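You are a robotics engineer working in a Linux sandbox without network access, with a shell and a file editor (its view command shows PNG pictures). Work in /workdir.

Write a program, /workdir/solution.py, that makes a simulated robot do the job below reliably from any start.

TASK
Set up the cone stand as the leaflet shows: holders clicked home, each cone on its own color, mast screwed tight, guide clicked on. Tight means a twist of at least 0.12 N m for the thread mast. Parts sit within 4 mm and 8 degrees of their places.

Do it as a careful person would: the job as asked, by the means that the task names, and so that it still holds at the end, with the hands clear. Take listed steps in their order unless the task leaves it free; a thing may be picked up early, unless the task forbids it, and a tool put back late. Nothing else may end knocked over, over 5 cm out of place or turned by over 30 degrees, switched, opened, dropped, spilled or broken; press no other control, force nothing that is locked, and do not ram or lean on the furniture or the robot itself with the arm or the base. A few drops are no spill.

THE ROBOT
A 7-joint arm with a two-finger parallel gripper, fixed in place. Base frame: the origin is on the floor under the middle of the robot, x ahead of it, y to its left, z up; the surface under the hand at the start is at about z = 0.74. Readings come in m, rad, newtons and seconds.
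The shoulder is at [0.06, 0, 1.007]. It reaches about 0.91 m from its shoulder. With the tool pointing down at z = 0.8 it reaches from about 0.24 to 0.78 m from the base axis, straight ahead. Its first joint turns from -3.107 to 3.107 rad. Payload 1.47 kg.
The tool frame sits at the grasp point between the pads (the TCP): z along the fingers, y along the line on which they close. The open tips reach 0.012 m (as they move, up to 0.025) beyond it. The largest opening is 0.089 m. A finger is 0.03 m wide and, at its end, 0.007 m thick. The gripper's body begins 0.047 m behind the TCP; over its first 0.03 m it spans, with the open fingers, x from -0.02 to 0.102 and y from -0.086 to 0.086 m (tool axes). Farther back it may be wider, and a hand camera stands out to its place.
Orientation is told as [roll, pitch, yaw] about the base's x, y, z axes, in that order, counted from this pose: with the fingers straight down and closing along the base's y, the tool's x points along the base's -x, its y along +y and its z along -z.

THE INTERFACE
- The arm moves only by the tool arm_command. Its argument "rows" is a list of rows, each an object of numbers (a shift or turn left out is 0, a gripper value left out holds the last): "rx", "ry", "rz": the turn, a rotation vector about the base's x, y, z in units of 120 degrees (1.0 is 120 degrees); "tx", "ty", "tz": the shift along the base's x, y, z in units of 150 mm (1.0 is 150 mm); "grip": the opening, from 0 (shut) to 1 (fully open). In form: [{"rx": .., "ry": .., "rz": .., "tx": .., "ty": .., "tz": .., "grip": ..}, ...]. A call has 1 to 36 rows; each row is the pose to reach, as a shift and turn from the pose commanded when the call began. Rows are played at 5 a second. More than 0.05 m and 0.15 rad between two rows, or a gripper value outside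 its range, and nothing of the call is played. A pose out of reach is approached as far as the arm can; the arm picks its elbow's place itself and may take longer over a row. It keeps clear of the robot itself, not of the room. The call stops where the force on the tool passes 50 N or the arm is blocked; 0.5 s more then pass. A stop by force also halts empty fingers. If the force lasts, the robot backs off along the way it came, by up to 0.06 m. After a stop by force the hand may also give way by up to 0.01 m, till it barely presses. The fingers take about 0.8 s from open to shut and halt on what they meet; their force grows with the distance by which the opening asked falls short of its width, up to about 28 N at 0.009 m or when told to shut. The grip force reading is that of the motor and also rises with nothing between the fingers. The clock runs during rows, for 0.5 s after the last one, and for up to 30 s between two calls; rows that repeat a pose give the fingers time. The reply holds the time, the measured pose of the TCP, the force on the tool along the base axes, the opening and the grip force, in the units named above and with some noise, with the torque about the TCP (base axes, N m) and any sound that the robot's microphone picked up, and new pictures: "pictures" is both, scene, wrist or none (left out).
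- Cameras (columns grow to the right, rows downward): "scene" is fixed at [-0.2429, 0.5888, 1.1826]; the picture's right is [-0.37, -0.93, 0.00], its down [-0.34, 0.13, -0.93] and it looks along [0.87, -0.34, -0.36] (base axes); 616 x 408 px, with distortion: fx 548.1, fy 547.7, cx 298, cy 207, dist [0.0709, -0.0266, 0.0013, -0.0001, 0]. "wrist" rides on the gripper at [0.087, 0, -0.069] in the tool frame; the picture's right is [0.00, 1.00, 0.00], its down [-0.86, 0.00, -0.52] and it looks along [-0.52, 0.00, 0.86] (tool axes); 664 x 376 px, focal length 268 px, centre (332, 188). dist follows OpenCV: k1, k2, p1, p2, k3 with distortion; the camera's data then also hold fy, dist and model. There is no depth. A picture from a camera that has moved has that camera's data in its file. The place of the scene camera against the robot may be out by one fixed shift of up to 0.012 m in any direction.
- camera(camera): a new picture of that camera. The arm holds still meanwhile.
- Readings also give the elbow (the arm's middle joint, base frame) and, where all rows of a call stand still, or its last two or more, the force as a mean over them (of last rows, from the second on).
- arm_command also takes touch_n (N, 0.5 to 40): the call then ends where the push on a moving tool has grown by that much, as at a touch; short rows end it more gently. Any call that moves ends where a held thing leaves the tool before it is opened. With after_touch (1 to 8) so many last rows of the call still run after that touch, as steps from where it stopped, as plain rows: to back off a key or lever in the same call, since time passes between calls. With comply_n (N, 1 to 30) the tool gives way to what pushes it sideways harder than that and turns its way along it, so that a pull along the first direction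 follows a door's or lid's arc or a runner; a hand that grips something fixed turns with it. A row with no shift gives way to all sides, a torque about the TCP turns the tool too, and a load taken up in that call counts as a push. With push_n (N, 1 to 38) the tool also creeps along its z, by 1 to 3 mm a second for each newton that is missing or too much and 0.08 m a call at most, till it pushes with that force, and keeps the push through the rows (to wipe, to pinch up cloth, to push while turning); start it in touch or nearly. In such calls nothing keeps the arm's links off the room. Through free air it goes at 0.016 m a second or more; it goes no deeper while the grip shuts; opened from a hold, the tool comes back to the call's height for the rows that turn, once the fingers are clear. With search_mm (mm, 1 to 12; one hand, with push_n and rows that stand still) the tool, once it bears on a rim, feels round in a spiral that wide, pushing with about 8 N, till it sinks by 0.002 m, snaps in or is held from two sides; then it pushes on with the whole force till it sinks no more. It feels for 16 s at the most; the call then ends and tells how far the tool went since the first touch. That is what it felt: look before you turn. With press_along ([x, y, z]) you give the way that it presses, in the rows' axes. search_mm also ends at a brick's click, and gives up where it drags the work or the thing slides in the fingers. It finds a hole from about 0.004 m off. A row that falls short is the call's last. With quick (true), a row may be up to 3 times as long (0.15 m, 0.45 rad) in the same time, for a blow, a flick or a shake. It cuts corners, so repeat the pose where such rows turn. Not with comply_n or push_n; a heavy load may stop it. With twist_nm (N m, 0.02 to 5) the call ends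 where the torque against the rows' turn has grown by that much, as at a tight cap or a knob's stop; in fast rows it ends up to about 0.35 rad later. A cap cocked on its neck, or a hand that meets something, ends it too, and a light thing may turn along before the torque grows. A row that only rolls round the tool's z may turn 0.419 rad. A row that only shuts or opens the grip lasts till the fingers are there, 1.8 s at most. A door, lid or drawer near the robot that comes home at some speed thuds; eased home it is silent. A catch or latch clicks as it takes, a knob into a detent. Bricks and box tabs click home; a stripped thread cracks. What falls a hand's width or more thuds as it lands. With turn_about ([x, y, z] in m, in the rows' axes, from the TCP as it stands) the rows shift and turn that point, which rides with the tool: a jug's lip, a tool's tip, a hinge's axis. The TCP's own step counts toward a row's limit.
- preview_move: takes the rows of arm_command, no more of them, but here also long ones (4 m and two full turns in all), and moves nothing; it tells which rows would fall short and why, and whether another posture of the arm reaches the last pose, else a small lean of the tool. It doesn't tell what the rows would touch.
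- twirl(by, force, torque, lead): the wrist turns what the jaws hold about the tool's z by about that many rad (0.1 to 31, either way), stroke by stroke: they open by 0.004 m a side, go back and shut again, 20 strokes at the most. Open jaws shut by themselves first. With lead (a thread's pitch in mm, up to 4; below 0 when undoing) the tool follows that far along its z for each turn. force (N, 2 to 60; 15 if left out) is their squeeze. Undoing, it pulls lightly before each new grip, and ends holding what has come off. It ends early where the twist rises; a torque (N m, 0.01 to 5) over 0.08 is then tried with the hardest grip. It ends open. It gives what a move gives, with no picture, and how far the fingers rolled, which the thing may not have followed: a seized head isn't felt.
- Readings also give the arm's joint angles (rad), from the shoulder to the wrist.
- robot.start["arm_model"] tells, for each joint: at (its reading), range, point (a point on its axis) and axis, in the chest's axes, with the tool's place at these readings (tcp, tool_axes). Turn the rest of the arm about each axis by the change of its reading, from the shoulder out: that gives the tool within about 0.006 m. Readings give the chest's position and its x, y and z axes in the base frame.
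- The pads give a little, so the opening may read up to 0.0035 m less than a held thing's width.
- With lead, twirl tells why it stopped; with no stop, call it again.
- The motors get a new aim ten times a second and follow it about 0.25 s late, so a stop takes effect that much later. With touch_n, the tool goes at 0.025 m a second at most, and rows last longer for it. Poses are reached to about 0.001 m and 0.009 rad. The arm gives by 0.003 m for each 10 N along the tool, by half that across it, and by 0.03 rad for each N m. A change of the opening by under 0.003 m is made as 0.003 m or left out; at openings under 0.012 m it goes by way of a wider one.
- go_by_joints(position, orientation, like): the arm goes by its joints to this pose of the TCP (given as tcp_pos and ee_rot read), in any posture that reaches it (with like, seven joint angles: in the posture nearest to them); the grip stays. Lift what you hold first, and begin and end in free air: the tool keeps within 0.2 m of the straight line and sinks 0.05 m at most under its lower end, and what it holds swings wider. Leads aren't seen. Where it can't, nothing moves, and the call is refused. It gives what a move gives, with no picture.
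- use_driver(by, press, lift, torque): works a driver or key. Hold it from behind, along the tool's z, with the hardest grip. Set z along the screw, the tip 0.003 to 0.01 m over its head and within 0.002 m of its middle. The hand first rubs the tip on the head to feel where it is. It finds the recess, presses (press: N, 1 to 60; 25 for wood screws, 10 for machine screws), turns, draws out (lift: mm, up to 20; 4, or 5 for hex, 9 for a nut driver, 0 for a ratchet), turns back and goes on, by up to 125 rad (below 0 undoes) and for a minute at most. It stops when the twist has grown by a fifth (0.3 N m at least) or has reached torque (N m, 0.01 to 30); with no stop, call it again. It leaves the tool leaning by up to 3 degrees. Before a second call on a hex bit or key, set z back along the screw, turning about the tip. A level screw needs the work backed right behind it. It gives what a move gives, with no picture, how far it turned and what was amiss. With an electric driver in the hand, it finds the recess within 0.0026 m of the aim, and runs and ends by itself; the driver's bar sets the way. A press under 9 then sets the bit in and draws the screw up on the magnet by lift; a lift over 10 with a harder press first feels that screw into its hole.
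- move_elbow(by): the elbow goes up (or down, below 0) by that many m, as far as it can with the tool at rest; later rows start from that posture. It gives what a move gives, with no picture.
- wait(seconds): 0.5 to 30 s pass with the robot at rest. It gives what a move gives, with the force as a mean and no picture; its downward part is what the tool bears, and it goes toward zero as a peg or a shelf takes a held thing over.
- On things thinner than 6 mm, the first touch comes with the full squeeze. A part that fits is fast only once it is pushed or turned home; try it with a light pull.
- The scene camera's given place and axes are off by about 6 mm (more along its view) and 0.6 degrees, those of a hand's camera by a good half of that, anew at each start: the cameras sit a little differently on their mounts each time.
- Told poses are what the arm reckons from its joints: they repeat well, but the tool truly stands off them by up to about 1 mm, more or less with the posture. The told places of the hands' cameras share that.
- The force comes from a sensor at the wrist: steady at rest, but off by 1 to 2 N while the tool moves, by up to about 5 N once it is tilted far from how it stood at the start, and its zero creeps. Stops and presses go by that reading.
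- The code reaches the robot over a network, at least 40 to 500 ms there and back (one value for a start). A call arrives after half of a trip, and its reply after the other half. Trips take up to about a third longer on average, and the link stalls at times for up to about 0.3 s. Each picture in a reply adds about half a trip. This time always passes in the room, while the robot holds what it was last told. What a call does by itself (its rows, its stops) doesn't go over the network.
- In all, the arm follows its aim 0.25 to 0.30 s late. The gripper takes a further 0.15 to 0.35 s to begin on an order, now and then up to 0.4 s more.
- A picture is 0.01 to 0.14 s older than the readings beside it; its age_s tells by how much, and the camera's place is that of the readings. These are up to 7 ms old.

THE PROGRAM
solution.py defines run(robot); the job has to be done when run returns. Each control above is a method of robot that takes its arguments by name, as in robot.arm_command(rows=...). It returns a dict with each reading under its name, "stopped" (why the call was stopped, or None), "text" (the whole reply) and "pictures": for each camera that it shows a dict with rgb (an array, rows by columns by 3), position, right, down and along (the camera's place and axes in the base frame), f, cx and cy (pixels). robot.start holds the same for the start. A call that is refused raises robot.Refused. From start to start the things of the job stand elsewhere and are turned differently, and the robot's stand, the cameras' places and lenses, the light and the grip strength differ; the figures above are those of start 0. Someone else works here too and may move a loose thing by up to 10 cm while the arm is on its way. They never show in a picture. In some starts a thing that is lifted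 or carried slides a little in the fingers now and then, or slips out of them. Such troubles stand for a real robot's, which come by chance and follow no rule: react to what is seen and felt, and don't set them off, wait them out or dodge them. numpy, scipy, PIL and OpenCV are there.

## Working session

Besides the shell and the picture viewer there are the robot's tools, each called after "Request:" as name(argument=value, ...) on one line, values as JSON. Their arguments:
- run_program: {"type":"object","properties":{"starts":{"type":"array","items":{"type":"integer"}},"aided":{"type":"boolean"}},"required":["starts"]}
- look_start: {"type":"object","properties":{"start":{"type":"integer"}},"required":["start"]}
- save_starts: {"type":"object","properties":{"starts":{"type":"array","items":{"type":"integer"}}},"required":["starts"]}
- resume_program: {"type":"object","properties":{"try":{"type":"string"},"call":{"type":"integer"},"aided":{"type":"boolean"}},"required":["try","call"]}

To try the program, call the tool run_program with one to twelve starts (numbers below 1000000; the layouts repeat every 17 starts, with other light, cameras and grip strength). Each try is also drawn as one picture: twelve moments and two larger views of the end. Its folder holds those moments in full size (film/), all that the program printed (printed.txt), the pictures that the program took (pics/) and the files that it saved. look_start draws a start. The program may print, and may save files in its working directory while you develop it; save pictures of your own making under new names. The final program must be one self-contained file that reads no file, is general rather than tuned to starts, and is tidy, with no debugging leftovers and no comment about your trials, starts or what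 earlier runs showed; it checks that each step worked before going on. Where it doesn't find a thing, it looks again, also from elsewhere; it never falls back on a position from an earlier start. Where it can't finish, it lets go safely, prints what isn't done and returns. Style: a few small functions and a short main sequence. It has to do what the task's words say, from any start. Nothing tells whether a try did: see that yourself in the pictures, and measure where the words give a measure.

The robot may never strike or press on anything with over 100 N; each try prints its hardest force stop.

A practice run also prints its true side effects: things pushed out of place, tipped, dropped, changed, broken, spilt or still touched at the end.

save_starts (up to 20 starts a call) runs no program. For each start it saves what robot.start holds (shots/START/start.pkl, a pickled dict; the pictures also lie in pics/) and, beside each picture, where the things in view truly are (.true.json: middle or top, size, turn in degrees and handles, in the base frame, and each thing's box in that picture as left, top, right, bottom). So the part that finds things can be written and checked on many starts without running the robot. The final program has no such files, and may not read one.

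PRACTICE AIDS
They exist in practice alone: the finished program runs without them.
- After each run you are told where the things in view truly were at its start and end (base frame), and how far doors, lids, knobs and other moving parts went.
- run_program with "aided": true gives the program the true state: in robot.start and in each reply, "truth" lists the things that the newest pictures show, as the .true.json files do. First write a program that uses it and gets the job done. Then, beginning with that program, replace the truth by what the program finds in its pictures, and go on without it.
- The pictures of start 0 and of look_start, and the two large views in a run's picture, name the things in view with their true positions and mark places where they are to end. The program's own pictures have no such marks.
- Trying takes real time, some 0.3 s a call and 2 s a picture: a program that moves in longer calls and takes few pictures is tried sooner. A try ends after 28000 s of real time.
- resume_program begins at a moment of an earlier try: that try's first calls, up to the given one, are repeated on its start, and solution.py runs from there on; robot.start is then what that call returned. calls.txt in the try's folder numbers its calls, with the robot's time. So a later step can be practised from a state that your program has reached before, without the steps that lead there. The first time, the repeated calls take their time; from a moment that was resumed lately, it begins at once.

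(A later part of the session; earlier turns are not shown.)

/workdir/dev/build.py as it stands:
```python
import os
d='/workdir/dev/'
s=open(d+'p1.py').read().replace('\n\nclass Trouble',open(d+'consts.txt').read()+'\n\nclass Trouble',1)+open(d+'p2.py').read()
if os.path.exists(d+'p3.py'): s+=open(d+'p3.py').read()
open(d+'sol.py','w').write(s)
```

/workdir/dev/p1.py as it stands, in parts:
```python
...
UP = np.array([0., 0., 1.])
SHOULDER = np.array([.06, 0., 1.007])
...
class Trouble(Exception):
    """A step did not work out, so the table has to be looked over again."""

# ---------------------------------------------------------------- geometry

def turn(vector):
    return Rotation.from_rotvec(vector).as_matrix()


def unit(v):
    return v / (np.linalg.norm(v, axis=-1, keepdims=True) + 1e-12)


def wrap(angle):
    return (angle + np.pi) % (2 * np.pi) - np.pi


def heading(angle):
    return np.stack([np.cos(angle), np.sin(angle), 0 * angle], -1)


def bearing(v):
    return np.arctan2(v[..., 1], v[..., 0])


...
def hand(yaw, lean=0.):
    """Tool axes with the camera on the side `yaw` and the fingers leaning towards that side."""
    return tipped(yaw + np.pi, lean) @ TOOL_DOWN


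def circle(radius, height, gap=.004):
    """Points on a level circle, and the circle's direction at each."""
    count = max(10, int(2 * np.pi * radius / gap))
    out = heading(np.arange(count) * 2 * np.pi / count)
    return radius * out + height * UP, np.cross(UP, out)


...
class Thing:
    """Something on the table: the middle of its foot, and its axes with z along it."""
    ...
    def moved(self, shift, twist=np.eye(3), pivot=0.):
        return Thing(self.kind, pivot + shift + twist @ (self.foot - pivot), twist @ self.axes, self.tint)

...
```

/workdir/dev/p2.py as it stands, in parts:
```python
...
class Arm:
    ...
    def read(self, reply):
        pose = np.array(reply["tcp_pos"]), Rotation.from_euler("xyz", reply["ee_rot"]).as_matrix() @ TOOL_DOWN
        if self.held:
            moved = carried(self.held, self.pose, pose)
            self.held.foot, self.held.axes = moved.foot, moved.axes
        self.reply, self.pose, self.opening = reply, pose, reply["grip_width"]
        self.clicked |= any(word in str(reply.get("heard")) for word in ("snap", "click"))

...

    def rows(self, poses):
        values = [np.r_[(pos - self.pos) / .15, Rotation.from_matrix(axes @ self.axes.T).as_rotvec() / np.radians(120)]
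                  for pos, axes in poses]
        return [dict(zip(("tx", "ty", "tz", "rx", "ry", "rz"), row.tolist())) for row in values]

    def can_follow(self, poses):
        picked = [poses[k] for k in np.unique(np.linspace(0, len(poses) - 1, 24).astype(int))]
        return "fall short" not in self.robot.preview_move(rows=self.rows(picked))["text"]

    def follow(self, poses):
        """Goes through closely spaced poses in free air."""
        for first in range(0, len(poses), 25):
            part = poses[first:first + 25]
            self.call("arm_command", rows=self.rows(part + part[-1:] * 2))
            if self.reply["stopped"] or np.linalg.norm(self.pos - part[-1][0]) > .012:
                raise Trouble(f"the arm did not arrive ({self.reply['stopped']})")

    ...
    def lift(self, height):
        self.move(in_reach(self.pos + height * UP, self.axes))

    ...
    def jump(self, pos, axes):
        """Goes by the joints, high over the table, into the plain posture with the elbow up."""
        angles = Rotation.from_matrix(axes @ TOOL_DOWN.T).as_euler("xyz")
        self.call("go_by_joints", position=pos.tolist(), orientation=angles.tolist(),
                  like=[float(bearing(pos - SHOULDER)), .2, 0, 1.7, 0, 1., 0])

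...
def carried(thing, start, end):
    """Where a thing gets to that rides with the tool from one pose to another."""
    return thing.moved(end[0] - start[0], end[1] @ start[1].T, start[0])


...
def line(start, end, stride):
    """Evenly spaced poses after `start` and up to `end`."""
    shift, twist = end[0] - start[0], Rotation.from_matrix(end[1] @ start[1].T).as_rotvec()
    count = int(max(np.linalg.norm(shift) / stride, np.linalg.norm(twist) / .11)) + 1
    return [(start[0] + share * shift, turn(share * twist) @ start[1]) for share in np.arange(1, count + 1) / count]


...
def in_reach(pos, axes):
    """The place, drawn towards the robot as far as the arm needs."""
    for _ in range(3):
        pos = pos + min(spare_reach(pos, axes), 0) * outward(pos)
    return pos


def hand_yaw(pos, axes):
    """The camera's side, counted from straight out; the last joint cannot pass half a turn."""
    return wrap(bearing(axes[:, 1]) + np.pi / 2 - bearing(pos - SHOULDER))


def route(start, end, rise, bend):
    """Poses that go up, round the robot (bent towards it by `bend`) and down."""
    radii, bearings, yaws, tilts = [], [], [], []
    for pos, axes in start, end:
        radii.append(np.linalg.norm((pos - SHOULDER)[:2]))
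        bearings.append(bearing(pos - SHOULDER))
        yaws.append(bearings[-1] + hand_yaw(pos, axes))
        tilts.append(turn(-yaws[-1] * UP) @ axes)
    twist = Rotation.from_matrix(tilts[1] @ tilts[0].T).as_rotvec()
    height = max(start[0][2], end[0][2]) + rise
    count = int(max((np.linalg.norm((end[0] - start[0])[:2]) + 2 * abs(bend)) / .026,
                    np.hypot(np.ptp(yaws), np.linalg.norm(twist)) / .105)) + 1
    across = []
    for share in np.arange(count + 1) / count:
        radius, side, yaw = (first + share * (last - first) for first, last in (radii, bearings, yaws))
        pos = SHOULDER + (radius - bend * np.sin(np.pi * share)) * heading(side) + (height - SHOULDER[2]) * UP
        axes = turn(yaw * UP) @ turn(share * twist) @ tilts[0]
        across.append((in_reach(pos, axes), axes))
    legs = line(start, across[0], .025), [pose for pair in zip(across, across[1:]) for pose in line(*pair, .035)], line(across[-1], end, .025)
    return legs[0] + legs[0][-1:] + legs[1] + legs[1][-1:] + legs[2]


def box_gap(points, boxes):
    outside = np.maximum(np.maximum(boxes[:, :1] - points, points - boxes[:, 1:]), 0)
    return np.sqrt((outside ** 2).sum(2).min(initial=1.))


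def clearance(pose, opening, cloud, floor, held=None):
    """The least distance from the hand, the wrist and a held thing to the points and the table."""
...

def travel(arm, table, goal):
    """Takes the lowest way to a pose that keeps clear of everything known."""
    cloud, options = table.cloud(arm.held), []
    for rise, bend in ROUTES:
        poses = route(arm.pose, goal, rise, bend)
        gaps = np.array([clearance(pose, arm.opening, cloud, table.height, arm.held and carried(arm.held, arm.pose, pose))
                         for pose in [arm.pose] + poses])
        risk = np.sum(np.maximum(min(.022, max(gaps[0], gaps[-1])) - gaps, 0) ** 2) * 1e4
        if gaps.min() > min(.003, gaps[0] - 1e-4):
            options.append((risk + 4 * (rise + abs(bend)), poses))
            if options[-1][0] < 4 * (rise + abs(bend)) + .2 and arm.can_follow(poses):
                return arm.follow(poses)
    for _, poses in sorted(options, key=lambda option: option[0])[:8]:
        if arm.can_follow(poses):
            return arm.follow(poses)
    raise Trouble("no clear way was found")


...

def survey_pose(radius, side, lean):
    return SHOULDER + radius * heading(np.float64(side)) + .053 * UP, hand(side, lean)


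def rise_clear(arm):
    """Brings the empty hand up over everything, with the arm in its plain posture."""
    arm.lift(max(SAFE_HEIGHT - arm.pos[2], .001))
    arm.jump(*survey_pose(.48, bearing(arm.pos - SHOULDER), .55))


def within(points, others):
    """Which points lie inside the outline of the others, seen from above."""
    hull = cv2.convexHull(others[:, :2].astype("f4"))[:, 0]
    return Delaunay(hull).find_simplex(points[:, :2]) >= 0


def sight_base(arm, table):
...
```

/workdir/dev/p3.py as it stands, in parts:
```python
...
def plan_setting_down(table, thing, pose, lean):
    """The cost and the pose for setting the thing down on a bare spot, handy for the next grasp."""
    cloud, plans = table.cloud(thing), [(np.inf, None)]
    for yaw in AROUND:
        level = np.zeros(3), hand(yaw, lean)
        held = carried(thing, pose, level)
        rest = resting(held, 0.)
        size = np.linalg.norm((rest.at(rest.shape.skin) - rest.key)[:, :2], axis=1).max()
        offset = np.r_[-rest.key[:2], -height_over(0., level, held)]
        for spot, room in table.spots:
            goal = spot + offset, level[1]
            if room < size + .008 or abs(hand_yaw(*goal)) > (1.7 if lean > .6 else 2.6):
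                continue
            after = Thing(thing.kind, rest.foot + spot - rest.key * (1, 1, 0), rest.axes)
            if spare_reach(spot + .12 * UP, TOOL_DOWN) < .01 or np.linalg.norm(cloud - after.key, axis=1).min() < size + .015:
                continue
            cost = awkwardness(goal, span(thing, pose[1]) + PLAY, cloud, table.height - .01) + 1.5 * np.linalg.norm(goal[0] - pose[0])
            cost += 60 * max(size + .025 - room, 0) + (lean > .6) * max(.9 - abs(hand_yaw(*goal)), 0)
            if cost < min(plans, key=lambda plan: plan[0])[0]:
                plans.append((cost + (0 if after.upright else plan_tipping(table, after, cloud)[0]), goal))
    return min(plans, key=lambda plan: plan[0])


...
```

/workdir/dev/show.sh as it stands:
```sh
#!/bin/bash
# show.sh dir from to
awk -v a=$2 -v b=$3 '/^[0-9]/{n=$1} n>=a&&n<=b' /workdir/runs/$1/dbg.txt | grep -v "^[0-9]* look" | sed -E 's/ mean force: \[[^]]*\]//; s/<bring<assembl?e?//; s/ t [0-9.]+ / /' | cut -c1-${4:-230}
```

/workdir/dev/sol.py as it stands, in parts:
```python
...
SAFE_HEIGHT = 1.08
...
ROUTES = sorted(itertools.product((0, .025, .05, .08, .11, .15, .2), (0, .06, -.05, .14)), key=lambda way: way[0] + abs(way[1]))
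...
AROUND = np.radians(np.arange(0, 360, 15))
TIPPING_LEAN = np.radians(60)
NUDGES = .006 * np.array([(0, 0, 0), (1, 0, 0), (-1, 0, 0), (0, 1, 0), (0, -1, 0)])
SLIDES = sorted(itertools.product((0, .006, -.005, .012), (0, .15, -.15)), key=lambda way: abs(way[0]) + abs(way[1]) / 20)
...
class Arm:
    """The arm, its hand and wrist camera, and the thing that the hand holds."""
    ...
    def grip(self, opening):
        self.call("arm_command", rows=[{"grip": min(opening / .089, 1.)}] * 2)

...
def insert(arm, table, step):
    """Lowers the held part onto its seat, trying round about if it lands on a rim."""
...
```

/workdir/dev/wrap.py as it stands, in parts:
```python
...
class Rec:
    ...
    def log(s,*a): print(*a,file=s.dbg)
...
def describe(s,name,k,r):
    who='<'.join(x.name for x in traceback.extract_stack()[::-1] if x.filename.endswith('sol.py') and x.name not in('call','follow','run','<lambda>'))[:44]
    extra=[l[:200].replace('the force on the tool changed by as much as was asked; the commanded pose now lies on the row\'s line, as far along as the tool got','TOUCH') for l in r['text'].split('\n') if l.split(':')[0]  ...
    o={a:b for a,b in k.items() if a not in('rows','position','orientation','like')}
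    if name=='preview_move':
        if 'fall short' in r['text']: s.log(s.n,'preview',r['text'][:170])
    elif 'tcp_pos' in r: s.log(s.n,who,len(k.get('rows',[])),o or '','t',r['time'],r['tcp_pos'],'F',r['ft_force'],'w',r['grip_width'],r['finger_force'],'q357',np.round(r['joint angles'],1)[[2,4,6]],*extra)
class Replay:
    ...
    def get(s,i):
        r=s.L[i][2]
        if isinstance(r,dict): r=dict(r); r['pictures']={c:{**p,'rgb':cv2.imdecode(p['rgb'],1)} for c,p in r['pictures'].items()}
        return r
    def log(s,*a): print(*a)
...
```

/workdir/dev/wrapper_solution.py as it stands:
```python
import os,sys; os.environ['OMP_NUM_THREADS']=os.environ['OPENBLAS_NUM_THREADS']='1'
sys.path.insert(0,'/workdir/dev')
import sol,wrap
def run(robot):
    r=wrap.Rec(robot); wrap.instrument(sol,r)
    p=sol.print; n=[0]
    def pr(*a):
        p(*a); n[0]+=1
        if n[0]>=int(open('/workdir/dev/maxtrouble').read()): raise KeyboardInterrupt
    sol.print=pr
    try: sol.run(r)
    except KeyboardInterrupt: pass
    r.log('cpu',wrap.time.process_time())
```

```bash
cd /workdir/dev; tail -12 wrap.py
```

```text
            who=sys._getframe(1).f_code.co_name; who2=sys._getframe(2).f_code.co_name
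            if who not in('find_loose','refit','<listcomp>','<genexpr>','review') and not(who2=='review' and q<.4): rob.log('    fit',who,thing,thing.foot,'d',((thing.foot-f0)*1000).round(1),'turn %.1f tilt %.1f q %.2f'%(np.degrees(np.arccos(min(1,a0@thing.axis))),np.degrees(np.arccos(np.clip(thing.axis[2],-1,1))),q))
            return q
        setattr(m,name,g)
    logged('fit'); logged('refit')
    s0=m.survey
    def survey(arm,table,*a):
        t=time.process_time(); ok=s0(arm,table,*a)
        rob.log('  SURVEY',ok,'cpu %.0f'%(time.process_time()-t),'mount',arm.mount,sorted(table.seated,key=str),'leaflet',None if table.leaflet is None else table.leaflet.mean((0,1)),'spots',len(table.spots)); [rob.log('     ',t,t.key.round(3),int(np.degrees(np.arccos(np.clip(t.axis[2],-1,1))))) for t in table.loose]; return ok
    m.survey=survey
    def pr(*a): rob.log('  PRINT',*a); builtins.print(f'[{rob.n}]',*a) if isinstance(rob,Rec) else None
    m.print=pr
```

Request:
run_program(starts=[1])

```text
start 1: the program ran to its end; ended at 437 s after 300 calls; force stops 0; side effects: stand holder2 is still touched; picture: runs/016_start1/film.png
truly, at the start (base frame, m): cone stand base middle [0.53, 0.233, 0.765], turned -45.0 degrees; yellow serger cone middle [0.368, 0.183, 0.787], turned -171.0 degrees; green serger cone middle [0.626, 0.041, 0.787], turned 143.0 degrees; red serger cone middle [0.419, 0.379, 0.787], turned -50.0 degrees; blue serger cone middle [0.349, 0.322, 0.787], turned -151.0 degrees; thread mast middle [0.77, 0.054, 0.835], turned -160.0 degrees; thread guide middle [0.751, 0.209, 0.754], turned -142.0 degrees; cone holder middle [0.653, 0.335, 0.755], turned 39.0 degrees; cone holder middle [0.57, 0.478, 0.755], turned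 107.0 degrees; cone holder middle [0.41, 0.529, 0.755], turned -168.0 degrees; cone holder middle [0.44, 0.112, 0.755], turned -63.0 degrees; leaflet middle [0.772, 0.492, 0.873], turned -49.0 degrees
truly, at the end (base frame, m): cone stand base middle [0.53, 0.233, 0.765], turned -45.0 degrees; yellow serger cone middle [0.368, 0.183, 0.787], turned -171.0 degrees; green serger cone middle [0.626, 0.041, 0.787], turned 143.0 degrees; red serger cone middle [0.419, 0.379, 0.787], turned -50.0 degrees; blue serger cone middle [0.349, 0.322, 0.787], turned -151.0 degrees; thread mast middle [0.77, 0.054, 0.835], turned -160.0 degrees; thread guide middle [0.751, 0.209, 0.754], turned -142.0 degrees; cone holder middle [0.653, 0.335, 0.755], turned 39.0 degrees; cone holder middle [0.57, 0.478, 0.755], turned 107.0 degrees; cone holder middle [0.407, 0.536, 0.803], turned 132.0 degrees; cone holder middle [0.53, 0.16, 0.777], turned -121.0 degrees; leaflet middle [0.772, 0.492, 0.873], turned -49.0 degrees
[130] Looking again: no clear way was found.
[216] Looking again: no clear way was found.
[300] Looking again: no clear way was found.
```

```bash
cd /workdir; dev/show.sh 016_start1 51 135 200
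```

```text
51 jump<rise_clear<reach_for<take<turn_over<bri 0  [0.489, 0.2151, 1.0601] F [0.2, -0.6, -0.4] w 0.0 22.7 q357 [ 0.6  0.4 -0.3]
52 grip<reach_for<take<turn_over 2  [0.4893, 0.215, 1.06] F [0.5, -0.6, -0.3] w 0.0464 0.1 q357 [ 0.6  0.4 -0.3]
54 travel<reach_for<take<turn_over 27  [0.4395, 0.1102, 0.9639] F [0.6, 0.2, 0.4] w 0.0464 0.1 q357 [0.7 0.5 0.9]
55 travel<reach_for<take<turn_over 7  [0.4399, 0.1118, 0.8439] F [0.3, -0.1, 0.8] w 0.0464 0.0 q357 [0.7 0.4 1. ]
    fit spot_it holder [0.4306 0.1286 0.7574] d [ 0.3 -0.1  0.5] turn 0.4 tilt 100.2 q 0.73
57 move<reach_for<take<turn_over 4  [0.4398, 0.1108, 0.8288] F [0.6, 0.0, 0.7] w 0.0464 0.1 q357 [0.7 0.4 1. ]
58 feel<reach_for<take<turn_over 17 {'touch_n': 5} [0.4401, 0.1105, 0.7687] F [0.6, -0.2, 1.0] w 0.0464 0.0 q357 [0.7 0.2 1. ]
59 grip<take<turn_over 2  [0.4401, 0.1104, 0.7688] F [0.5, -0.2, 1.1] w 0.0328 28.3 q357 [0.7 0.2 1. ]
60 move<lift<take<turn_over 6  [0.4401, 0.1109, 0.8186] F [0.5, -0.4, 0.2] w 0.0328 27.6 q357 [0.8 0.3 1. ]
62 travel<turn_over 27  [0.5327, 0.049, 0.8182] F [0.4, -0.5, -0.4] w 0.0328 27.7 q357 [ 1.1 -2.9  1.4]
63 travel<turn_over 6  [0.5413, 0.0423, 0.7968] F [0.2, -0.7, -0.2] w 0.0328 28.1 q357 [ 1.  -2.8  1.2]
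64 feel<turn_over 27 {'touch_n': 3} [0.5407, 0.0423, 0.7673] F [0.6, -0.8, 0.5] w 0.0328 28.0 q357 [ 0.8 -2.6  0.9] stopped in row 23: TOUCH
65 grip<let_go<turn_over 2  [0.5407, 0.0424, 0.7673] F [0.4, -0.4, 0.1] w 0.0464 0.0 q357 [ 0.8 -2.6  0.9]
66 move<let_go<turn_over 7  [0.5227, 0.0116, 0.828] F [0.4, -0.6, -0.3] w 0.0468 0.1 q357 [ 0.9 -2.6  0.9]
67 move<lift<rise_clear<reach_for<take<bring<as 19  [0.5227, 0.0119, 1.0798] F [0.6, -0.4, -0.3] w 0.0468 0.0 q357 [ 1.1 -2.4  1.4]
68 jump<rise_clear<reach_for<take 0  [0.5394, 0.0128, 1.0595] F [0.3, -0.2, -0.1] w 0.0464 0.1 q357 [ 0.6  0.4 -0.3]
69 grip<reach_for<take 2  [0.5394, 0.0124, 1.0595] F [0.2, -0.1, -0.2] w 0.0464 0.0 q357 [ 0.6  0.4 -0.3]
71 travel<reach_for<take 22  [0.5444, 0.0484, 0.8426] F [0.4, 0.1, 0.0] w 0.0464 0.0 q357 [ 0.6 -0.2 -0.3]
    fit spot_it holder [0.544  0.0406 0.7386] d [-0.1 -7.4 -0.1] turn 0.4 tilt 0.4 q 0.68
73 move<reach_for<take 4  [0.544, 0.0404, 0.8255] F [0.2, -0.3, 0.3] w 0.0464 0.1 q357 [ 0.6 -0.3 -0.3]
74 feel<reach_for<take 16 {'touch_n': 5} [0.5436, 0.041, 0.7673] F [0.3, 0.0, 0.4] w 0.0464 0.1 q357 [ 0.5 -0.4 -0.2]
75 grip<take 2  [0.5436, 0.0409, 0.7674] F [0.4, 0.0, 0.5] w 0.0328 27.6 q357 [ 0.5 -0.4 -0.2]
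76 move<lift<take 6  [0.5435, 0.0407, 0.817] F [0.5, -0.1, -0.1] w 0.0328 28.0 q357 [ 0.6 -0.3 -0.2]
78 travel 12  [0.53, 0.159, 0.8435] F [0.4, 0.0, 0.1] w 0.0328 27.9 q357 [ 0.7 -0.3  0.2]
    fit measure_held holder [0.5299 0.1587 0.8128] d [-0.3 -0.3 -1.9] turn 2.5 tilt 2.5 q 0.84
    fit line_up base [0.5296 0.2327 0.7557] d [-0.4 -0.1  0. ] turn 0.0 tilt 0.0 q 0.96
80 move<line_up<insert 4  [0.5307, 0.1592, 0.8256] F [0.2, 0.0, 0.3] w 0.0328 27.9 q357 [ 0.6 -0.3  0.3]
    fit measure_held holder [0.5293 0.1587 0.7947] d [ 0.  -0.  -0.3] turn 0.6 tilt 0.8 q 0.79
    fit line_up base [0.5297 0.2327 0.7557] d [0.2 0.1 0. ] turn 0.0 tilt 0.0 q 0.96
82 feel<insert 31 {'touch_n': 12} [0.5303, 0.1593, 0.803] F [-0.7, -0.3, -1.6] w 0.0328 27.9 q357 [ 0.6 -0.3  0.3] stopped in row 19: TOUCH
83 feel<press 30 {'touch_n': 26} [0.5314, 0.1599, 0.7821] F [-2.4, -0.9, 0.5] w 0.0328 27.6 q357 [ 0.6 -0.4  0.3] heard: snap stopped in row 29: TOUCH
84 grip<let_go 2  [0.5309, 0.1597, 0.7816] F [0.3, -0.2, 0.2] w 0.0468 0.0 q357 [ 0.6 -0.4  0.3]
85 move<let_go 7  [0.533, 0.1603, 0.8515] F [0.2, -0.3, 0.3] w 0.0468 0.1 q357 [ 0.6 -0.2  0.2]
    fit sits holder [0.5299 0.1589 0.7556] d [ 0.2 -0.2 -0.1] turn 1.0 tilt 1.0 q 0.83
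87 grip<reach_for<take<turn_over 2  [0.533, 0.1603, 0.8513] F [0.2, -0.2, 0.2] w 0.0468 0.0 q357 [ 0.6 -0.2  0.2]
89 travel<reach_for<take<turn_over 27  [0.4653, 0.4448, 0.8513] F [-0.2, 0.1, -0.1] w 0.0468 0.1 q357 [ 0.9 -0.9 -1.2]
90 travel<reach_for<take<turn_over 11  [0.4101, 0.5288, 0.8442] F [0.5, 0.0, 0.0] w 0.0468 0.0 q357 [ 1.  -1.1 -1.6]
    fit spot_it holder [0.4282 0.5321 0.7575] d [-1.4 -0.7  0.1] turn 0.7 tilt 99.5 q 0.79
92 move<reach_for<take<turn_over 4  [0.4088, 0.5275, 0.8291] F [0.3, -0.3, -0.4] w 0.0468 0.1 q357 [ 0.9 -1.2 -1.6]
93 feel<reach_for<take<turn_over 17 {'touch_n': 5} [0.4091, 0.5287, 0.7687] F [-0.1, -0.1, 0.3] w 0.0468 0.0 q357 [ 0.9 -1.3 -1.5]
94 grip<take<turn_over 2  [0.4088, 0.5286, 0.768] F [-0.2, -0.2, 0.1] w 0.0328 28.1 q357 [ 0.9 -1.3 -1.5]
95 move<lift<take<turn_over 6  [0.4092, 0.529, 0.8183] F [0.2, -0.5, -0.6] w 0.0328 28.1 q357 [ 0.9 -1.2 -1.6]
96 preview would fall short: row 22, 23, 24 (row 22: joint 7 at its end (1 is at the shoulder); short by 0.0 m and 1.553 rad; another posture of the arm reaches the last pose)
97 preview would fall short: row 22, 23, 24 (row 22: joint 7 at its end (1 is at the shoulder); short by 0.001 m and 1.571 rad; another posture of the arm reaches the last pose)
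98 preview would fall short: row 22, 23, 24 (row 22: joint 7 at its end (1 is at the shoulder); short by 0.001 m and 1.588 rad; another posture of the arm reaches the last pose)
99 preview would fall short: row 21, 22, 23, 24 (row 21: joint 7 at its end (1 is at the shoulder); short by 0.001 m and 1.641 rad; another posture of the arm reaches the last pose)
100 preview would fall short: row 22, 23, 24 (row 22: joint 7 at its end (1 is at the shoulder); short by 0.002 m and 1.484 rad; another posture of the arm reaches the last pose)
101 preview would fall short: row 22, 23, 24 (row 22: joint 7 at its end (1 is at the shoulder); short by 0.001 m and 1.588 rad; another posture of the arm reaches the last pose)
102 preview would fall short: row 20, 21, 22, 23, 24 (row 20: joint 7 at its end (1 is at the shoulder); short by 0.001 m and 1.676 rad; another posture of the arm reaches the last p
103 preview would fall short: row 22, 23, 24 (row 22: joint 7 at its end (1 is at the shoulder); short by 0.004 m and 1.518 rad; another posture of the arm reaches the last pose)
104 preview would fall short: row 21, 22, 23, 24 (row 21: joint 7 at its end (1 is at the shoulder); short by 0.001 m and 1.676 rad; another posture of the arm reaches the last pose)
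105 preview would fall short: row 21, 22, 23, 24 (row 21: joint 7 at its end (1 is at the shoulder); short by 0.004 m and 1.588 rad; another posture of the arm reaches the last pose)
106 preview would fall short: row 20, 21, 22, 23, 24 (row 20: joint 7 at its end (1 is at the shoulder); short by 0.001 m and 1.728 rad; another posture of the arm reaches the last p
107 preview would fall short: row 20, 21, 22, 23, 24 (row 20: joint 7 at its end (1 is at the shoulder); short by 0.001 m and 1.71 rad; another posture of the arm reaches the last po
108 preview would fall short: row 20, 21, 22, 23, 24 (row 20: joint 7 at its end (1 is at the shoulder); short by 0.004 m and 1.641 rad; another posture of the arm reaches the last p
109 preview would fall short: row 20, 21, 22, 23, 24 (row 20: joint 7 at its end (1 is at the shoulder); short by 0.001 m and 1.78 rad; another posture of the arm reaches the last po
110 preview would fall short: row 20, 21, 22, 23, 24 (row 20: joint 7 at its end (1 is at the shoulder); short by 0.002 m and 1.78 rad; another posture of the arm reaches the last po
111 preview would fall short: row 22, 23, 24 (row 22: joint 7 at its end (1 is at the shoulder); short by 0.007 m and 1.484 rad; another posture of the arm reaches the last pose)
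112 preview would fall short: row 20, 21, 22, 23, 24 (row 20: joint 7 at its end (1 is at the shoulder); short by 0.004 m and 1.693 rad; another posture of the arm reaches the last p
113 preview would fall short: row 21, 22, 23, 24 (row 21: joint 7 at its end (1 is at the shoulder); short by 0.007 m and 1.518 rad; another posture of the arm reaches the last pose)
114 preview would fall short: row 20, 21, 22, 23, 24 (row 20: joint 7 at its end (1 is at the shoulder); short by 0.001 m and 1.815 rad; another posture of the arm reaches the last p
115 preview would fall short: row 19, 20, 21, 22, 23, 24 (row 19: joint 7 at its end (1 is at the shoulder); short by 0.001 m and 1.937 rad; another posture of the arm reaches the la
116 preview would fall short: row 20, 21, 22, 23, 24 (row 20: joint 7 at its end (1 is at the shoulder); short by 0.004 m and 1.745 rad; another posture of the arm reaches the last p
117 preview would fall short: row 20, 21, 22, 23, 24 (row 20: joint 7 at its end (1 is at the shoulder); short by 0.007 m and 1.571 rad; another posture of the arm reaches the last p
118 preview would fall short: row 20, 21, 22, 23, 24 (row 20: joint 7 at its end (1 is at the shoulder); short by 0.007 m and 1.641 rad; another posture of the arm reaches the last p
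119 preview would fall short: row 19, 20, 21, 22, 23, 24 (row 19: joint 7 at its end (1 is at the shoulder); short by 0.002 m and 2.007 rad; another posture of the arm reaches the la
120 preview would fall short: row 19, 20, 21, 22, 23, 24 (row 19: joint 7 at its end (1 is at the shoulder); short by 0.006 m and 1.85 rad; another posture of the arm reaches the las
121 preview would fall short: row 20, 21, 22, 23, 24 (row 20: joint 7 at its end (1 is at the shoulder); short by 0.008 m and 1.71 rad; another posture of the arm reaches the last po
122 preview would fall short: row 19, 20, 21, 22, 23, 24 (row 19: joint 7 at its end (1 is at the shoulder); short by 0.008 m and 1.798 rad; another posture of the arm reaches the la
123 preview would fall short: row 22, 23, 24 (row 22: joint 7 at its end (1 is at the shoulder); short by 0.0 m and 1.553 rad; another posture of the arm reaches the last pose)
124 preview would fall short: row 22, 23, 24 (row 22: joint 7 at its end (1 is at the shoulder); short by 0.001 m and 1.571 rad; another posture of the arm reaches the last pose)
125 preview would fall short: row 22, 23, 24 (row 22: joint 7 at its end (1 is at the shoulder); short by 0.001 m and 1.588 rad; another posture of the arm reaches the last pose)
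126 preview would fall short: row 21, 22, 23, 24 (row 21: joint 7 at its end (1 is at the shoulder); short by 0.001 m and 1.641 rad; another posture of the arm reaches the last pose)
127 preview would fall short: row 22, 23, 24 (row 22: joint 7 at its end (1 is at the shoulder); short by 0.002 m and 1.484 rad; another posture of the arm reaches the last pose)
128 preview would fall short: row 22, 23, 24 (row 22: joint 7 at its end (1 is at the shoulder); short by 0.001 m and 1.588 rad; another posture of the arm reaches the last pose)
129 preview would fall short: row 20, 21, 22, 23, 24 (row 20: joint 7 at its end (1 is at the shoulder); short by 0.001 m and 1.676 rad; another posture of the arm reaches the last p
130 preview would fall short: row 22, 23, 24 (row 22: joint 7 at its end (1 is at the shoulder); short by 0.004 m and 1.518 rad; another posture of the arm reaches the last pose)
  PRINT Looking again: no clear way was found.
131 move<lift<free_hand 5  [0.409, 0.5284, 0.8582] F [-0.1, -0.3, -0.2] w 0.0328 27.9 q357 [ 1.  -1.1 -1.6]
133 travel<free_hand 8  [0.409, 0.5284, 0.8174] F [0.4, -0.2, -0.3] w 0.0328 27.8 q357 [ 0.9 -1.2 -1.6]
134 feel<free_hand 14 {'touch_n': 3} [0.4082, 0.5294, 0.768] F [0.2, 0.0, 0.5] w 0.0328 27.6 q357 [ 0.8 -1.3 -1.5] stopped in row 14: TOUCH
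135 grip<let_go<free_hand 2  [0.4081, 0.5295, 0.7679] F [0.1, -0.1, -0.1] w 0.0464 0.1 q357 [ 0.8 -1.3 -1.5]
```

```bash
cd /workdir/dev; python3 - <<'E'
import wrap,numpy as np,sol
from scipy.spatial.transform import Rotation
r=wrap.Replay('../runs/016_start1')
print(r.start['arm_model'])
for i in (51,55,59,60,62,63,64,66,95): 
    x=r.get(i); ax=Rotation.from_euler("xyz", x["ee_rot"]).as_matrix() @ sol.TOOL_DOWN
    print(i,x['joint angles'],'yaw %.2f'%sol.hand_yaw(np.array(x['tcp_pos']),ax),'lean %.2f'%np.arccos(-ax[2,2]))
name,k,x=r.L[96]; x0=r.get(95); ax0=Rotation.from_euler("xyz", x0["ee_rot"]).as_matrix() @ sol.TOOL_DOWN
for row in k['rows'][::2]:
    p=np.array(x0['tcp_pos'])+.15*np.array([row['tx'],row['ty'],row['tz']]); ax=sol.turn(np.radians(120)*np.array([row['rx'],row['ry'],row['rz']]))@ax0
    print(p,'yaw %.2f'%sol.hand_yaw(p,ax),'lean %.2f'%np.arccos(-ax[2,2]))
E
```

```text
{'at': [0.52604, 0.01536, 0.05376, 1.85459, -0.0007, 1.27287, -2.56162], 'range': [[-3.05433, 3.05433], [-2.02458, 2.05949], [-3.05433, 3.05433], [-0.05236, 3.15905], [-3.05433, 3.05433], [-1.65806, 3.10669], [-3.05433, 3.05433]], 'point': [[0.06, 0.0, 0.0], [0.06, 0.0, 0.0], [0.0639, 0.0023, 0.293], [0.1078, 0.031, 0.2922], [0.4007, 0.2229, 0.2653], [0.4007, 0.2229, 0.2653], [0.4642, 0.2645, 0.1682]], 'axis': [[0.0, 0.0, 1.0], [-0.5021, 0.8648, 0.0], [0.0133, 0.0077, 0.9999], [-0.5479, 0.8365, 0.0008], [0.7993, 0.5238, -0.2947], [-0.5481, 0.8364, 0.0002], [-0.0011, -0.0005, -1.0]], 'slides': [False, False, False, False, False, False, False], 'tcp': [0.464, 0.2644, 0.0184], 'tool_axes': [[-1.0, 0.0, 0.0011], [0.0, 1.0, -0.0005], [-0.0011, -0.0005, -1.0]]}
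51 [-0.157, -0.445, 0.562, 2.349, 0.422, 0.653, -0.304] yaw -0.01 lean 0.55
55 [-0.611, 0.054, 0.747, 2.384, 0.386, 0.876, 0.958] yaw -1.38 lean 0.35
59 [-0.576, 0.3, 0.714, 2.423, 0.227, 0.628, 1.018] yaw -1.37 lean 0.35
60 [-0.618, 0.136, 0.759, 2.402, 0.335, 0.791, 0.97] yaw -1.37 lean 0.35
62 [-1.311, 1.019, 1.1, 2.093, -2.887, -0.274, 1.445] yaw 0.77 lean 0.94
63 [-1.211, 1.199, 0.981, 1.868, -2.834, -0.506, 1.178] yaw 0.97 lean 1.04
64 [-1.157, 1.216, 0.846, 1.866, -2.613, -0.508, 0.904] yaw 0.96 lean 1.05
66 [-1.244, 1.023, 0.871, 1.943, -2.56, -0.623, 0.941] yaw 1.03 lean 1.05
95 [0.326, 0.845, 0.937, 1.684, -1.192, 0.983, -1.59] yaw 2.36 lean 0.35
[0.4092 0.529  0.8183] yaw 2.36 lean 0.35
[0.4128 0.53   0.8183] yaw 2.17 lean 0.27
[0.4182 0.5315 0.8183] yaw 1.89 lean 0.15
[0.4237 0.533  0.8183] yaw 1.61 lean 0.03
[0.431  0.5348 0.8183] yaw 1.23 lean 0.13
[0.4365 0.5362 0.8183] yaw 0.95 lean 0.25
[0.4421 0.5375 0.8183] yaw 0.67 lean 0.37
[0.4495 0.5392 0.8183] yaw 0.30 lean 0.53
[0.4551 0.5404 0.8183] yaw 0.02 lean 0.65
[0.4608 0.5415 0.8183] yaw -0.26 lean 0.77
[0.4683 0.543  0.8183] yaw -0.64 lean 0.93
[0.474  0.544  0.8183] yaw -0.92 lean 1.05
```

```bash
cd /workdir/dev; cat > ed.py <<'E'
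def sub(f,a,b):
    s=open(f).read(); assert s.count(a)==1,(f,a,s.count(a)); open(f,'w').write(s.replace(a,b))
def between(f,a,b,new):
    s=open(f).read(); i=s.index(a); j=s.index(b,i+1) if b else len(s); open(f,'w').write(s[:i]+new+s[j:])
E
python3 - <<'E'
from ed import *
between('p2.py','def route(','def box_gap','''def route(start, end, rise, bend):
    """Poses that go up, round the robot (bent towards it by `bend`) and down.

    The hand turns about the vertical where it leans least, which keeps the wrist from winding up."""
    radii, sides, yaws, tilts = [], [], [], []
    for pos, axes in start, end:
        radii.append(np.linalg.norm((pos - SHOULDER)[:2]))
        sides.append(bearing(pos - SHOULDER))
        yaws.append(hand_yaw(pos, axes))
        tilts.append(turn(-(sides[-1] + yaws[-1]) * UP) @ axes)
    twist = Rotation.from_matrix(tilts[1] @ tilts[0].T).as_rotvec()
    spin, tilt = np.ptp(yaws) + 1e-3, np.linalg.norm(twist) + 1e-3
    height = max(start[0][2], end[0][2]) + rise
    count = int(max((np.linalg.norm((end[0] - start[0])[:2]) + 2 * abs(bend)) / .026, (spin + tilt + np.ptp(sides)) / .108)) + 1
    across = []
    for share in np.arange(count + 1) / count:
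        done = share * (spin + tilt)
        spun, tilted = (done, done - spin) if tilts[0][2, 2] < tilts[1][2, 2] else (done - tilt, done)
        radius, side = np.interp(share, (0, 1), radii) - bend * np.sin(np.pi * share), np.interp(share, (0, 1), sides)
        axes = turn((side + np.interp(spun, (0, spin), yaws)) * UP) @ turn(np.clip(tilted / tilt, 0, 1) * twist) @ tilts[0]
        across.append((in_reach(SHOULDER + radius * heading(side) + (height - SHOULDER[2]) * UP, axes), axes))
    up, down = line(start, across[0], .025), line(across[-1], end, .025)
    level = [pose for pair in zip(across, across[1:]) for pose in line(*pair, .035)]
    return up + up[-1:] + level + level[-1:] + down


''')
between('p2.py','def travel(','# ------','''def ways(arm, table, goal):
    """Ways to a pose that keep clear of everything known, the lowest and safest first."""
    cloud, narrow = table.cloud(arm.held), []
    for rise, bend in ROUTES:
        poses = route(arm.pose, goal, rise, bend)
        gaps = np.array([clearance(pose, arm.opening, cloud, table.height, arm.held and carried(arm.held, arm.pose, pose))
                         for pose in [arm.pose] + poses])
        risk = np.sum(np.maximum(min(.022, max(gaps[0], gaps[-1])) - gaps, 0) ** 2) * 1e4
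        if gaps.min() > min(.003, gaps[0] - 1e-4):
            if risk < .2:
                yield poses
            else:
                narrow.append((risk + 4 * (rise + abs(bend)), poses))
    yield from (poses for _, poses in sorted(narrow, key=lambda way: way[0]))


def travel(arm, table, goal):
    """Goes to a pose; where the joints allow no way, the arm first changes its posture high up."""
    for first in True, False:
        for poses in itertools.islice(ways(arm, table, goal), 4):
            if arm.can_follow(poses):
                return arm.follow(poses)
        if first:
            rise_clear(arm, goal)
    raise Trouble("no clear way was found")


def survey_pose(radius, side, lean):
    return SHOULDER + radius * heading(np.float64(side)) + .053 * UP, hand(side, lean)


def rise_clear(arm, goal=None):
    """Brings the hand up over everything and the arm into its plain posture, turned towards a goal."""
    arm.lift(max(SAFE_HEIGHT - arm.pos[2], .001))
    pos, axes = survey_pose(.48, bearing((goal or arm.pose)[0] - SHOULDER), .55)
    axes = goal[1] if goal else axes
    arm.jump(in_reach(pos, axes), axes)


''')
s=open('p2.py').read(); i=s.rindex('def survey_pose'); j=s.index('def within'); open('p2.py','w').write(s[:i]+s[j:])
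sub('p3.py','(lean > .6) * max(.9 - abs(hand_yaw(*goal)), 0)','(lean > .6) * min(abs(hand_yaw(*goal) + 1.2), 1.5)')
sub('consts.txt','NUDGES = .006 * np.array([(0, 0, 0), (1, 0, 0), (-1, 0, 0), (0, 1, 0), (0, -1, 0)])','NUDGES = [(0, 0, 0)] + [(.008 * np.cos(way), .008 * np.sin(way), 0) for way in AROUND[::4]]')
sub('p1.py','return Thing(self.kind, pivot + shift + twist @ (self.foot - pivot)','return Thing(self.kind, twist @ (self.foot - pivot) + pivot + shift')
sub('wrap.py',"if 'fall short' in r['text']: s.log(s.n,'preview',r['text'][:170])","if 'fall short' in r['text']: s.log(s.n,'preview',r['text'][r['text'].find('('):][:110])")
E
python3 build.py; python3 -c "import sol"; grep -n "leaflet" ../runs/016_start1/dbg.txt | cut -c1-200
```

```text
37:  SURVEY None cpu 29 mount [-0.0024 -0.0005 -0.003  -0.0052  0.0092  0.0016] [] leaflet [0.7556 0.4766 0.8737] spots 175
165:  SURVEY None cpu 2 mount [-0.0024 -0.0005 -0.003  -0.0052  0.0092  0.0016] [('holder', 'blue')] leaflet [0.7556 0.4766 0.8737] spots 172
252:  SURVEY None cpu 2 mount [-0.0024 -0.0005 -0.003  -0.0052  0.0092  0.0016] [('holder', 'blue')] leaflet [0.7556 0.4766 0.8737] spots 169
```

Request:
run_program(starts=[1])

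```text
start 1: the program ran to its end; ended at 456 s after 216 calls; force stops 0; side effects: stand holder2 is still touched; picture: runs/017_start1/film.png
truly, at the start (base frame, m): cone stand base middle [0.53, 0.233, 0.765], turned -45.0 degrees; yellow serger cone middle [0.368, 0.183, 0.787], turned -171.0 degrees; green serger cone middle [0.626, 0.041, 0.787], turned 143.0 degrees; red serger cone middle [0.419, 0.379, 0.787], turned -50.0 degrees; blue serger cone middle [0.349, 0.322, 0.787], turned -151.0 degrees; thread mast middle [0.77, 0.054, 0.835], turned -160.0 degrees; thread guide middle [0.751, 0.209, 0.754], turned -142.0 degrees; cone holder middle [0.653, 0.335, 0.755], turned 39.0 degrees; cone holder middle [0.57, 0.478, 0.755], turned 107.0 degrees; cone holder middle [0.41, 0.529, 0.755], turned -168.0 degrees; cone holder middle [0.44, 0.112, 0.755], turned -63.0 degrees; leaflet middle [0.772, 0.492, 0.873], turned -49.0 degrees
truly, at the end (base frame, m): cone stand base middle [0.53, 0.233, 0.765], turned -45.0 degrees; yellow serger cone middle [0.368, 0.183, 0.787], turned -171.0 degrees; green serger cone middle [0.626, 0.041, 0.787], turned 143.0 degrees; red serger cone middle [0.419, 0.379, 0.787], turned -50.0 degrees; blue serger cone middle [0.349, 0.322, 0.787], turned -151.0 degrees; thread mast middle [0.77, 0.054, 0.835], turned -160.0 degrees; thread guide middle [0.751, 0.209, 0.754], turned -142.0 degrees; cone holder middle [0.653, 0.335, 0.755], turned 39.0 degrees; cone holder middle [0.57, 0.478, 0.755], turned 107.0 degrees; cone holder middle [0.411, 0.523, 1.064], turned -103.0 degrees; cone holder middle [0.53, 0.16, 0.777], turned 101.0 degrees; leaflet middle [0.772, 0.492, 0.873],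 turned -49.0 degrees
[102] Looking again: a move was refused: it found no way there; nothing moved.
[159] Looking again: a move was refused: it found no way there; nothing moved.
[216] Looking again: a move was refused: it found no way there; nothing moved.
```

```bash
cd /workdir; dev/show.sh 017_start1 51 104 200 | grep -v "fit \|grip<" | cut -c1-190
```

```text
51 jump<rise_clear<reach_for<take<turn_over<bri 0  [0.4893, 0.2147, 1.0602] F [0.2, -0.2, -0.5] w 0.0 22.9 q357 [ 0.6  0.4 -0.3]
54 travel<reach_for<take<turn_over 27  [0.4394, 0.1107, 1.0596] F [0.8, -0.3, 0.7] w 0.0464 0.0 q357 [0.5 0.4 1.1]
55 travel<reach_for<take<turn_over 12  [0.4388, 0.1108, 0.8447] F [0.3, -0.1, 0.8] w 0.0464 0.0 q357 [0.5 0.4 0.9]
57 move<reach_for<take<turn_over 4  [0.44, 0.1115, 0.8289] F [0.6, -0.2, 0.6] w 0.0464 0.0 q357 [0.5 0.4 0.9]
58 feel<reach_for<take<turn_over 16 {'touch_n': 5} [0.4398, 0.1114, 0.7693] F [0.4, -0.1, 0.6] w 0.0464 0.0 q357 [0.6 0.3 1. ]
60 move<lift<take<turn_over 6  [0.4398, 0.111, 0.8194] F [0.4, -0.3, -0.2] w 0.0328 27.4 q357 [0.6 0.4 0.9]
62 travel<turn_over 27  [0.387, 0.4343, 0.8993] F [-0.8, -0.3, -0.6] w 0.0328 27.2 q357 [ 0.8 -1.4  2.3]
63 travel<turn_over 9  [0.3772, 0.4493, 0.796] F [-0.8, -0.4, -0.8] w 0.0323 27.9 q357 [ 0.7 -1.6  2.5]
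64 feel<turn_over 27 {'touch_n': 3} [0.3771, 0.45, 0.7663] F [-0.9, -0.3, -0.1] w 0.0323 27.7 q357 [ 0.6 -1.6  2.6] stopped in row 24: TOUCH
66 move<let_go<turn_over 7  [0.3429, 0.4591, 0.8272] F [-0.7, -0.2, -0.8] w 0.0464 0.0 q357 [ 0.7 -1.5  2.5]
69 travel<reach_for<take 27  [0.3769, 0.4502, 0.8418] F [0.2, -0.2, -0.2] w 0.0464 0.0 q357 [ 1.3 -0.9  0.5]
70 travel<reach_for<take 9  [0.3842, 0.4481, 0.8424] F [0.4, 0.2, 0.2] w 0.0464 0.1 q357 [ 1.3 -1.  -0. ]
72 move<reach_for<take 4  [0.3746, 0.4481, 0.8264] F [0.3, 0.0, 0.2] w 0.0464 0.2 q357 [ 1.3 -1.   0. ]
73 feel<reach_for<take 16 {'touch_n': 5} [0.3762, 0.4476, 0.7664] F [0.4, 0.0, 0.2] w 0.0464 0.1 q357 [ 1.2 -1.1  0. ]
75 move<lift<take 6  [0.3759, 0.4477, 0.8168] F [0.5, 0.1, 0.0] w 0.0328 26.9 q357 [ 1.3 -1.1  0. ]
77 travel 24  [0.5302, 0.1601, 0.8434] F [0.5, 0.0, 0.6] w 0.0328 27.2 q357 [ 1.3 -0.9  0.6]
79 move<line_up<insert 4  [0.5307, 0.1594, 0.8245] F [0.4, 0.1, 0.7] w 0.0328 27.7 q357 [ 1.3 -0.9  0.6]
81 feel<insert 31 {'touch_n': 12} [0.5304, 0.1594, 0.8023] F [-1.9, 0.0, -2.3] w 0.0328 27.3 q357 [ 1.2 -0.9  0.6] stopped in row 19: TOUCH
82 feel<press 30 {'touch_n': 26} [0.5311, 0.1595, 0.7823] F [-2.5, -0.9, 0.5] w 0.0328 27.5 q357 [ 1.1 -0.9  0.7] heard: snap stopped in row 29: TOUCH
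84 move<let_go 7  [0.5325, 0.1599, 0.8522] F [0.7, -0.2, 0.0] w 0.0468 0.1 q357 [ 1.3 -0.8  0.6]
86 move<lift<rise_clear<reach_for<take<turn_ove 18  [0.5329, 0.1598, 1.0798] F [0.4, 0.0, 0.3] w 0.0468 0.1 q357 [ 1.5 -0.5  0.4]
87 jump<rise_clear<reach_for<take<turn_over<bri 0  [0.5147, 0.1535, 1.0598] F [0.1, -0.5, -0.4] w 0.0468 0.1 q357 [ 0.6  0.4 -0.3]
90 travel<reach_for<take<turn_over 27  [0.4863, 0.3866, 1.06] F [0.1, -0.2, -0.2] w 0.0468 0.1 q357 [ 0.9 -0.8 -0.8]
91 travel<reach_for<take<turn_over 26  [0.4098, 0.5283, 0.844] F [0.1, -0.2, 0.0] w 0.0468 0.1 q357 [ 1.1 -1.2 -1.6]
93 move<reach_for<take<turn_over 4  [0.4081, 0.5278, 0.8291] F [0.4, 0.0, -0.1] w 0.0468 0.0 q357 [ 1.  -1.2 -1.6]
94 feel<reach_for<take<turn_over 16 {'touch_n': 5} [0.4091, 0.5287, 0.7689] F [0.2, 0.1, 0.0] w 0.0468 0.1 q357 [ 1.  -1.3 -1.5]
96 move<lift<take<turn_over 6  [0.4088, 0.5282, 0.8195] F [0.1, -0.3, -0.2] w 0.0328 28.1 q357 [ 1.  -1.3 -1.6]
97 preview (row 16: joint 7 at its end (1 is at the shoulder); short by 0.001 m and 1.693 rad; another posture of the arm
98 preview (row 16: joint 7 at its end (1 is at the shoulder); short by 0.002 m and 1.693 rad; another posture of the arm
99 preview (row 16: the arm is stretched; short by 0.014 m and 5.864 rad; another posture of the arm reaches the last pos
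100 preview (row 16: the arm is stretched; short by 0.005 m and 5.288 rad; another posture of the arm reaches the last pos
101 move<lift<rise_clear<travel<turn_over<bring< 20  [0.4094, 0.5284, 1.0798] F [0.2, -0.2, -0.7] w 0.0328 27.9 q357 [ 1.2 -0.9 -1.9]
102 go_by_joints REFUSED it found no way there; nothing moved
  PRINT Looking again: a move was refused: it found no way there; nothing moved.
103 move<lift<free_hand 5  [0.4092, 0.5282, 1.1197] F [0.6, -0.1, -0.7] w 0.0328 27.8 q357 [ 1.2 -0.9 -2. ]
```

```bash
cd /workdir; cat > solution.py <<'E'
import sys; sys.path.insert(0,'/workdir/dev')
import numpy as np
from sol import *
def run(robot):
    arm=Arm(robot); arm.grip(0)
    for side,y0 in ((.6,0),(.6,2.4),(.6,-2.4),(.1,2.4),(1.1,-2.4)):
        arm.lift(max(1.08-arm.pos[2],.001)); arm.jump(*survey_pose(.48,side,.55))
        p=SHOULDER+.52*heading(np.float64(side)); p[2]=.98
        arm.follow(route(arm.pose,(p,hand(side+y0,-.35)),0,0))
        print('side',side,'yaw0',y0,np.round(arm.reply['joint angles'],1).tolist())
        for r in (.36,.44,.52,.62):
            s=''
            for y in (-1.2,-.8,-.4,0,.4,.8,1.2,1.6):
                g=SHOULDER+r*heading(np.float64(side)); g[2]=.767
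                low=(np.r_[p[:2],.83],arm.axes)
                P=line(arm.pose,low,.05)+route(low,(g,hand(side+y,TIPPING_LEAN)),0,0)
                ok=arm.can_follow(P)
                back=ok and arm.can_follow(P+route(P[-1],(g+.075*UP,hand(side,0)),0,0))
                s+=' '+('B' if back else 'o' if ok else '.')
            print('  r',r,s)
E
```

```text
(no output)
```

Request:
run_program(starts=[1])

```text
start 1: the program ran to its end; ended at 123 s after 295 calls; force stops 0; side effects: none; picture: runs/018_start1/film.png
truly, at the start (base frame, m): cone stand base middle [0.53, 0.233, 0.765], turned -45.0 degrees; yellow serger cone middle [0.368, 0.183, 0.787], turned -171.0 degrees; green serger cone middle [0.626, 0.041, 0.787], turned 143.0 degrees; red serger cone middle [0.419, 0.379, 0.787], turned -50.0 degrees; blue serger cone middle [0.349, 0.322, 0.787], turned -151.0 degrees; thread mast middle [0.77, 0.054, 0.835], turned -160.0 degrees; thread guide middle [0.751, 0.209, 0.754], turned -142.0 degrees; cone holder middle [0.653, 0.335, 0.755], turned 39.0 degrees; cone holder middle [0.57, 0.478, 0.755], turned 107.0 degrees; cone holder middle [0.41, 0.529, 0.755], turned -168.0 degrees; cone holder middle [0.44, 0.112, 0.755], turned -63.0 degrees; leaflet middle [0.772, 0.492, 0.873], turned -49.0 degrees
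truly, at the end (base frame, m): cone stand base middle [0.53, 0.233, 0.765], turned -45.0 degrees; yellow serger cone middle [0.368, 0.183, 0.787], turned -171.0 degrees; green serger cone middle [0.626, 0.041, 0.787], turned 143.0 degrees; red serger cone middle [0.419, 0.379, 0.787], turned -50.0 degrees; blue serger cone middle [0.349, 0.322, 0.787], turned -151.0 degrees; thread mast middle [0.77, 0.054, 0.835], turned -160.0 degrees; thread guide middle [0.751, 0.209, 0.754], turned -142.0 degrees; cone holder middle [0.653, 0.335, 0.755], turned 39.0 degrees; cone holder middle [0.57, 0.478, 0.755], turned 107.0 degrees; cone holder middle [0.41, 0.529, 0.755], turned -168.0 degrees; cone holder middle [0.44, 0.112, 0.755], turned -63.0 degrees
side 0.6 yaw0 0 [0.2, 0.6, 0.6, 1.3, -0.2, 1.7, 0.2]
  r 0.36  B B B . B B B B
  r 0.44  B B B B B B B B
  r 0.52  B B B B B B B B
  r 0.62  B B B B B B B B
side 0.6 yaw0 2.4 [-0.2, -0.0, 0.9, 2.1, -0.3, 0.8, -2.1]
  r 0.36  . . B . B B B B
  r 0.44  . . B B B B B B
  r 0.52  . . B B B B B B
  r 0.62  . . B B B B B B
side 0.6 yaw0 -2.4 [0.1, -0.0, 0.4, 2.1, 0.4, 0.8, 2.1]
  r 0.36  B B B . B . . .
  r 0.44  B B B B B . . .
  r 0.52  B B B B B . . .
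  r 0.62  B B B B B . . .
side 0.1 yaw0 2.4 [-0.8, -0.0, 1.0, 2.1, -0.3, 0.8, -2.1]
  r 0.36  . . B . B B B B
  r 0.44  . . B B B B B B
  r 0.52  . . B B B B B B
  r 0.62  . . B B B B B B
side 1.1 yaw0 -2.4 [0.5, 0.0, 0.5, 2.1, 0.3, 0.8, 2.1]
  r 0.36  B B B . B . . .
  r 0.44  B B B B B . . .
  r 0.52  B B B B B . . .
  r 0.62  B B B B B . . .
```

```bash
cd /workdir/dev; python3 - <<'E'
from ed import *
between('p2.py','    def rows(self','    def can_follow','''    def rows(self, poses):
        """Command rows for successive poses, with turns that may go on past half a circle."""
        rows, last = [], np.array([0, 0, 0, 1.])
        for pos, axes in poses:
            twist = Rotation.from_matrix(axes @ self.axes.T).as_quat()
            last = twist if twist @ last >= 0 else -twist
            angles = 2 * np.arccos(np.clip(last[3], -1, 1)) * unit(last[:3])
            values = np.r_[(pos - self.pos) / .15, angles / np.radians(120)]
            rows.append(dict(zip(("tx", "ty", "tz", "rx", "ry", "rz"), values.tolist())))
        return rows

''')
between('p2.py','def rise_clear','# ------','''def rise_clear(arm):
    """Brings the hand up over everything and the arm into its plain posture."""
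    top, side = np.r_[arm.pos[:2], max(arm.pos[2], SAFE_HEIGHT)], bearing(arm.pos - SHOULDER)
    for axes in arm.axes, hand(side + hand_yaw(*arm.pose)), hand(side):
        poses = route(arm.pose, (in_reach(top, axes), axes), 0, 0)
        if arm.can_follow(poses):
            arm.follow(poses)
            break
    arm.jump(*survey_pose(.48, side, .55))


''')
sub('p2.py','rise_clear(arm, goal)','rise_clear(arm)')
sub('p3.py',' + (lean > .6) * min(abs(hand_yaw(*goal) + 1.2), 1.5)','')
sub('p3.py','(1.7 if lean > .6 else 2.6)','(1.4 if lean > .6 else 2.6)')
E
python3 build.py; python3 -c "import sol"; cp wrapper_solution.py ../solution.py
```

```text
(no output)
```

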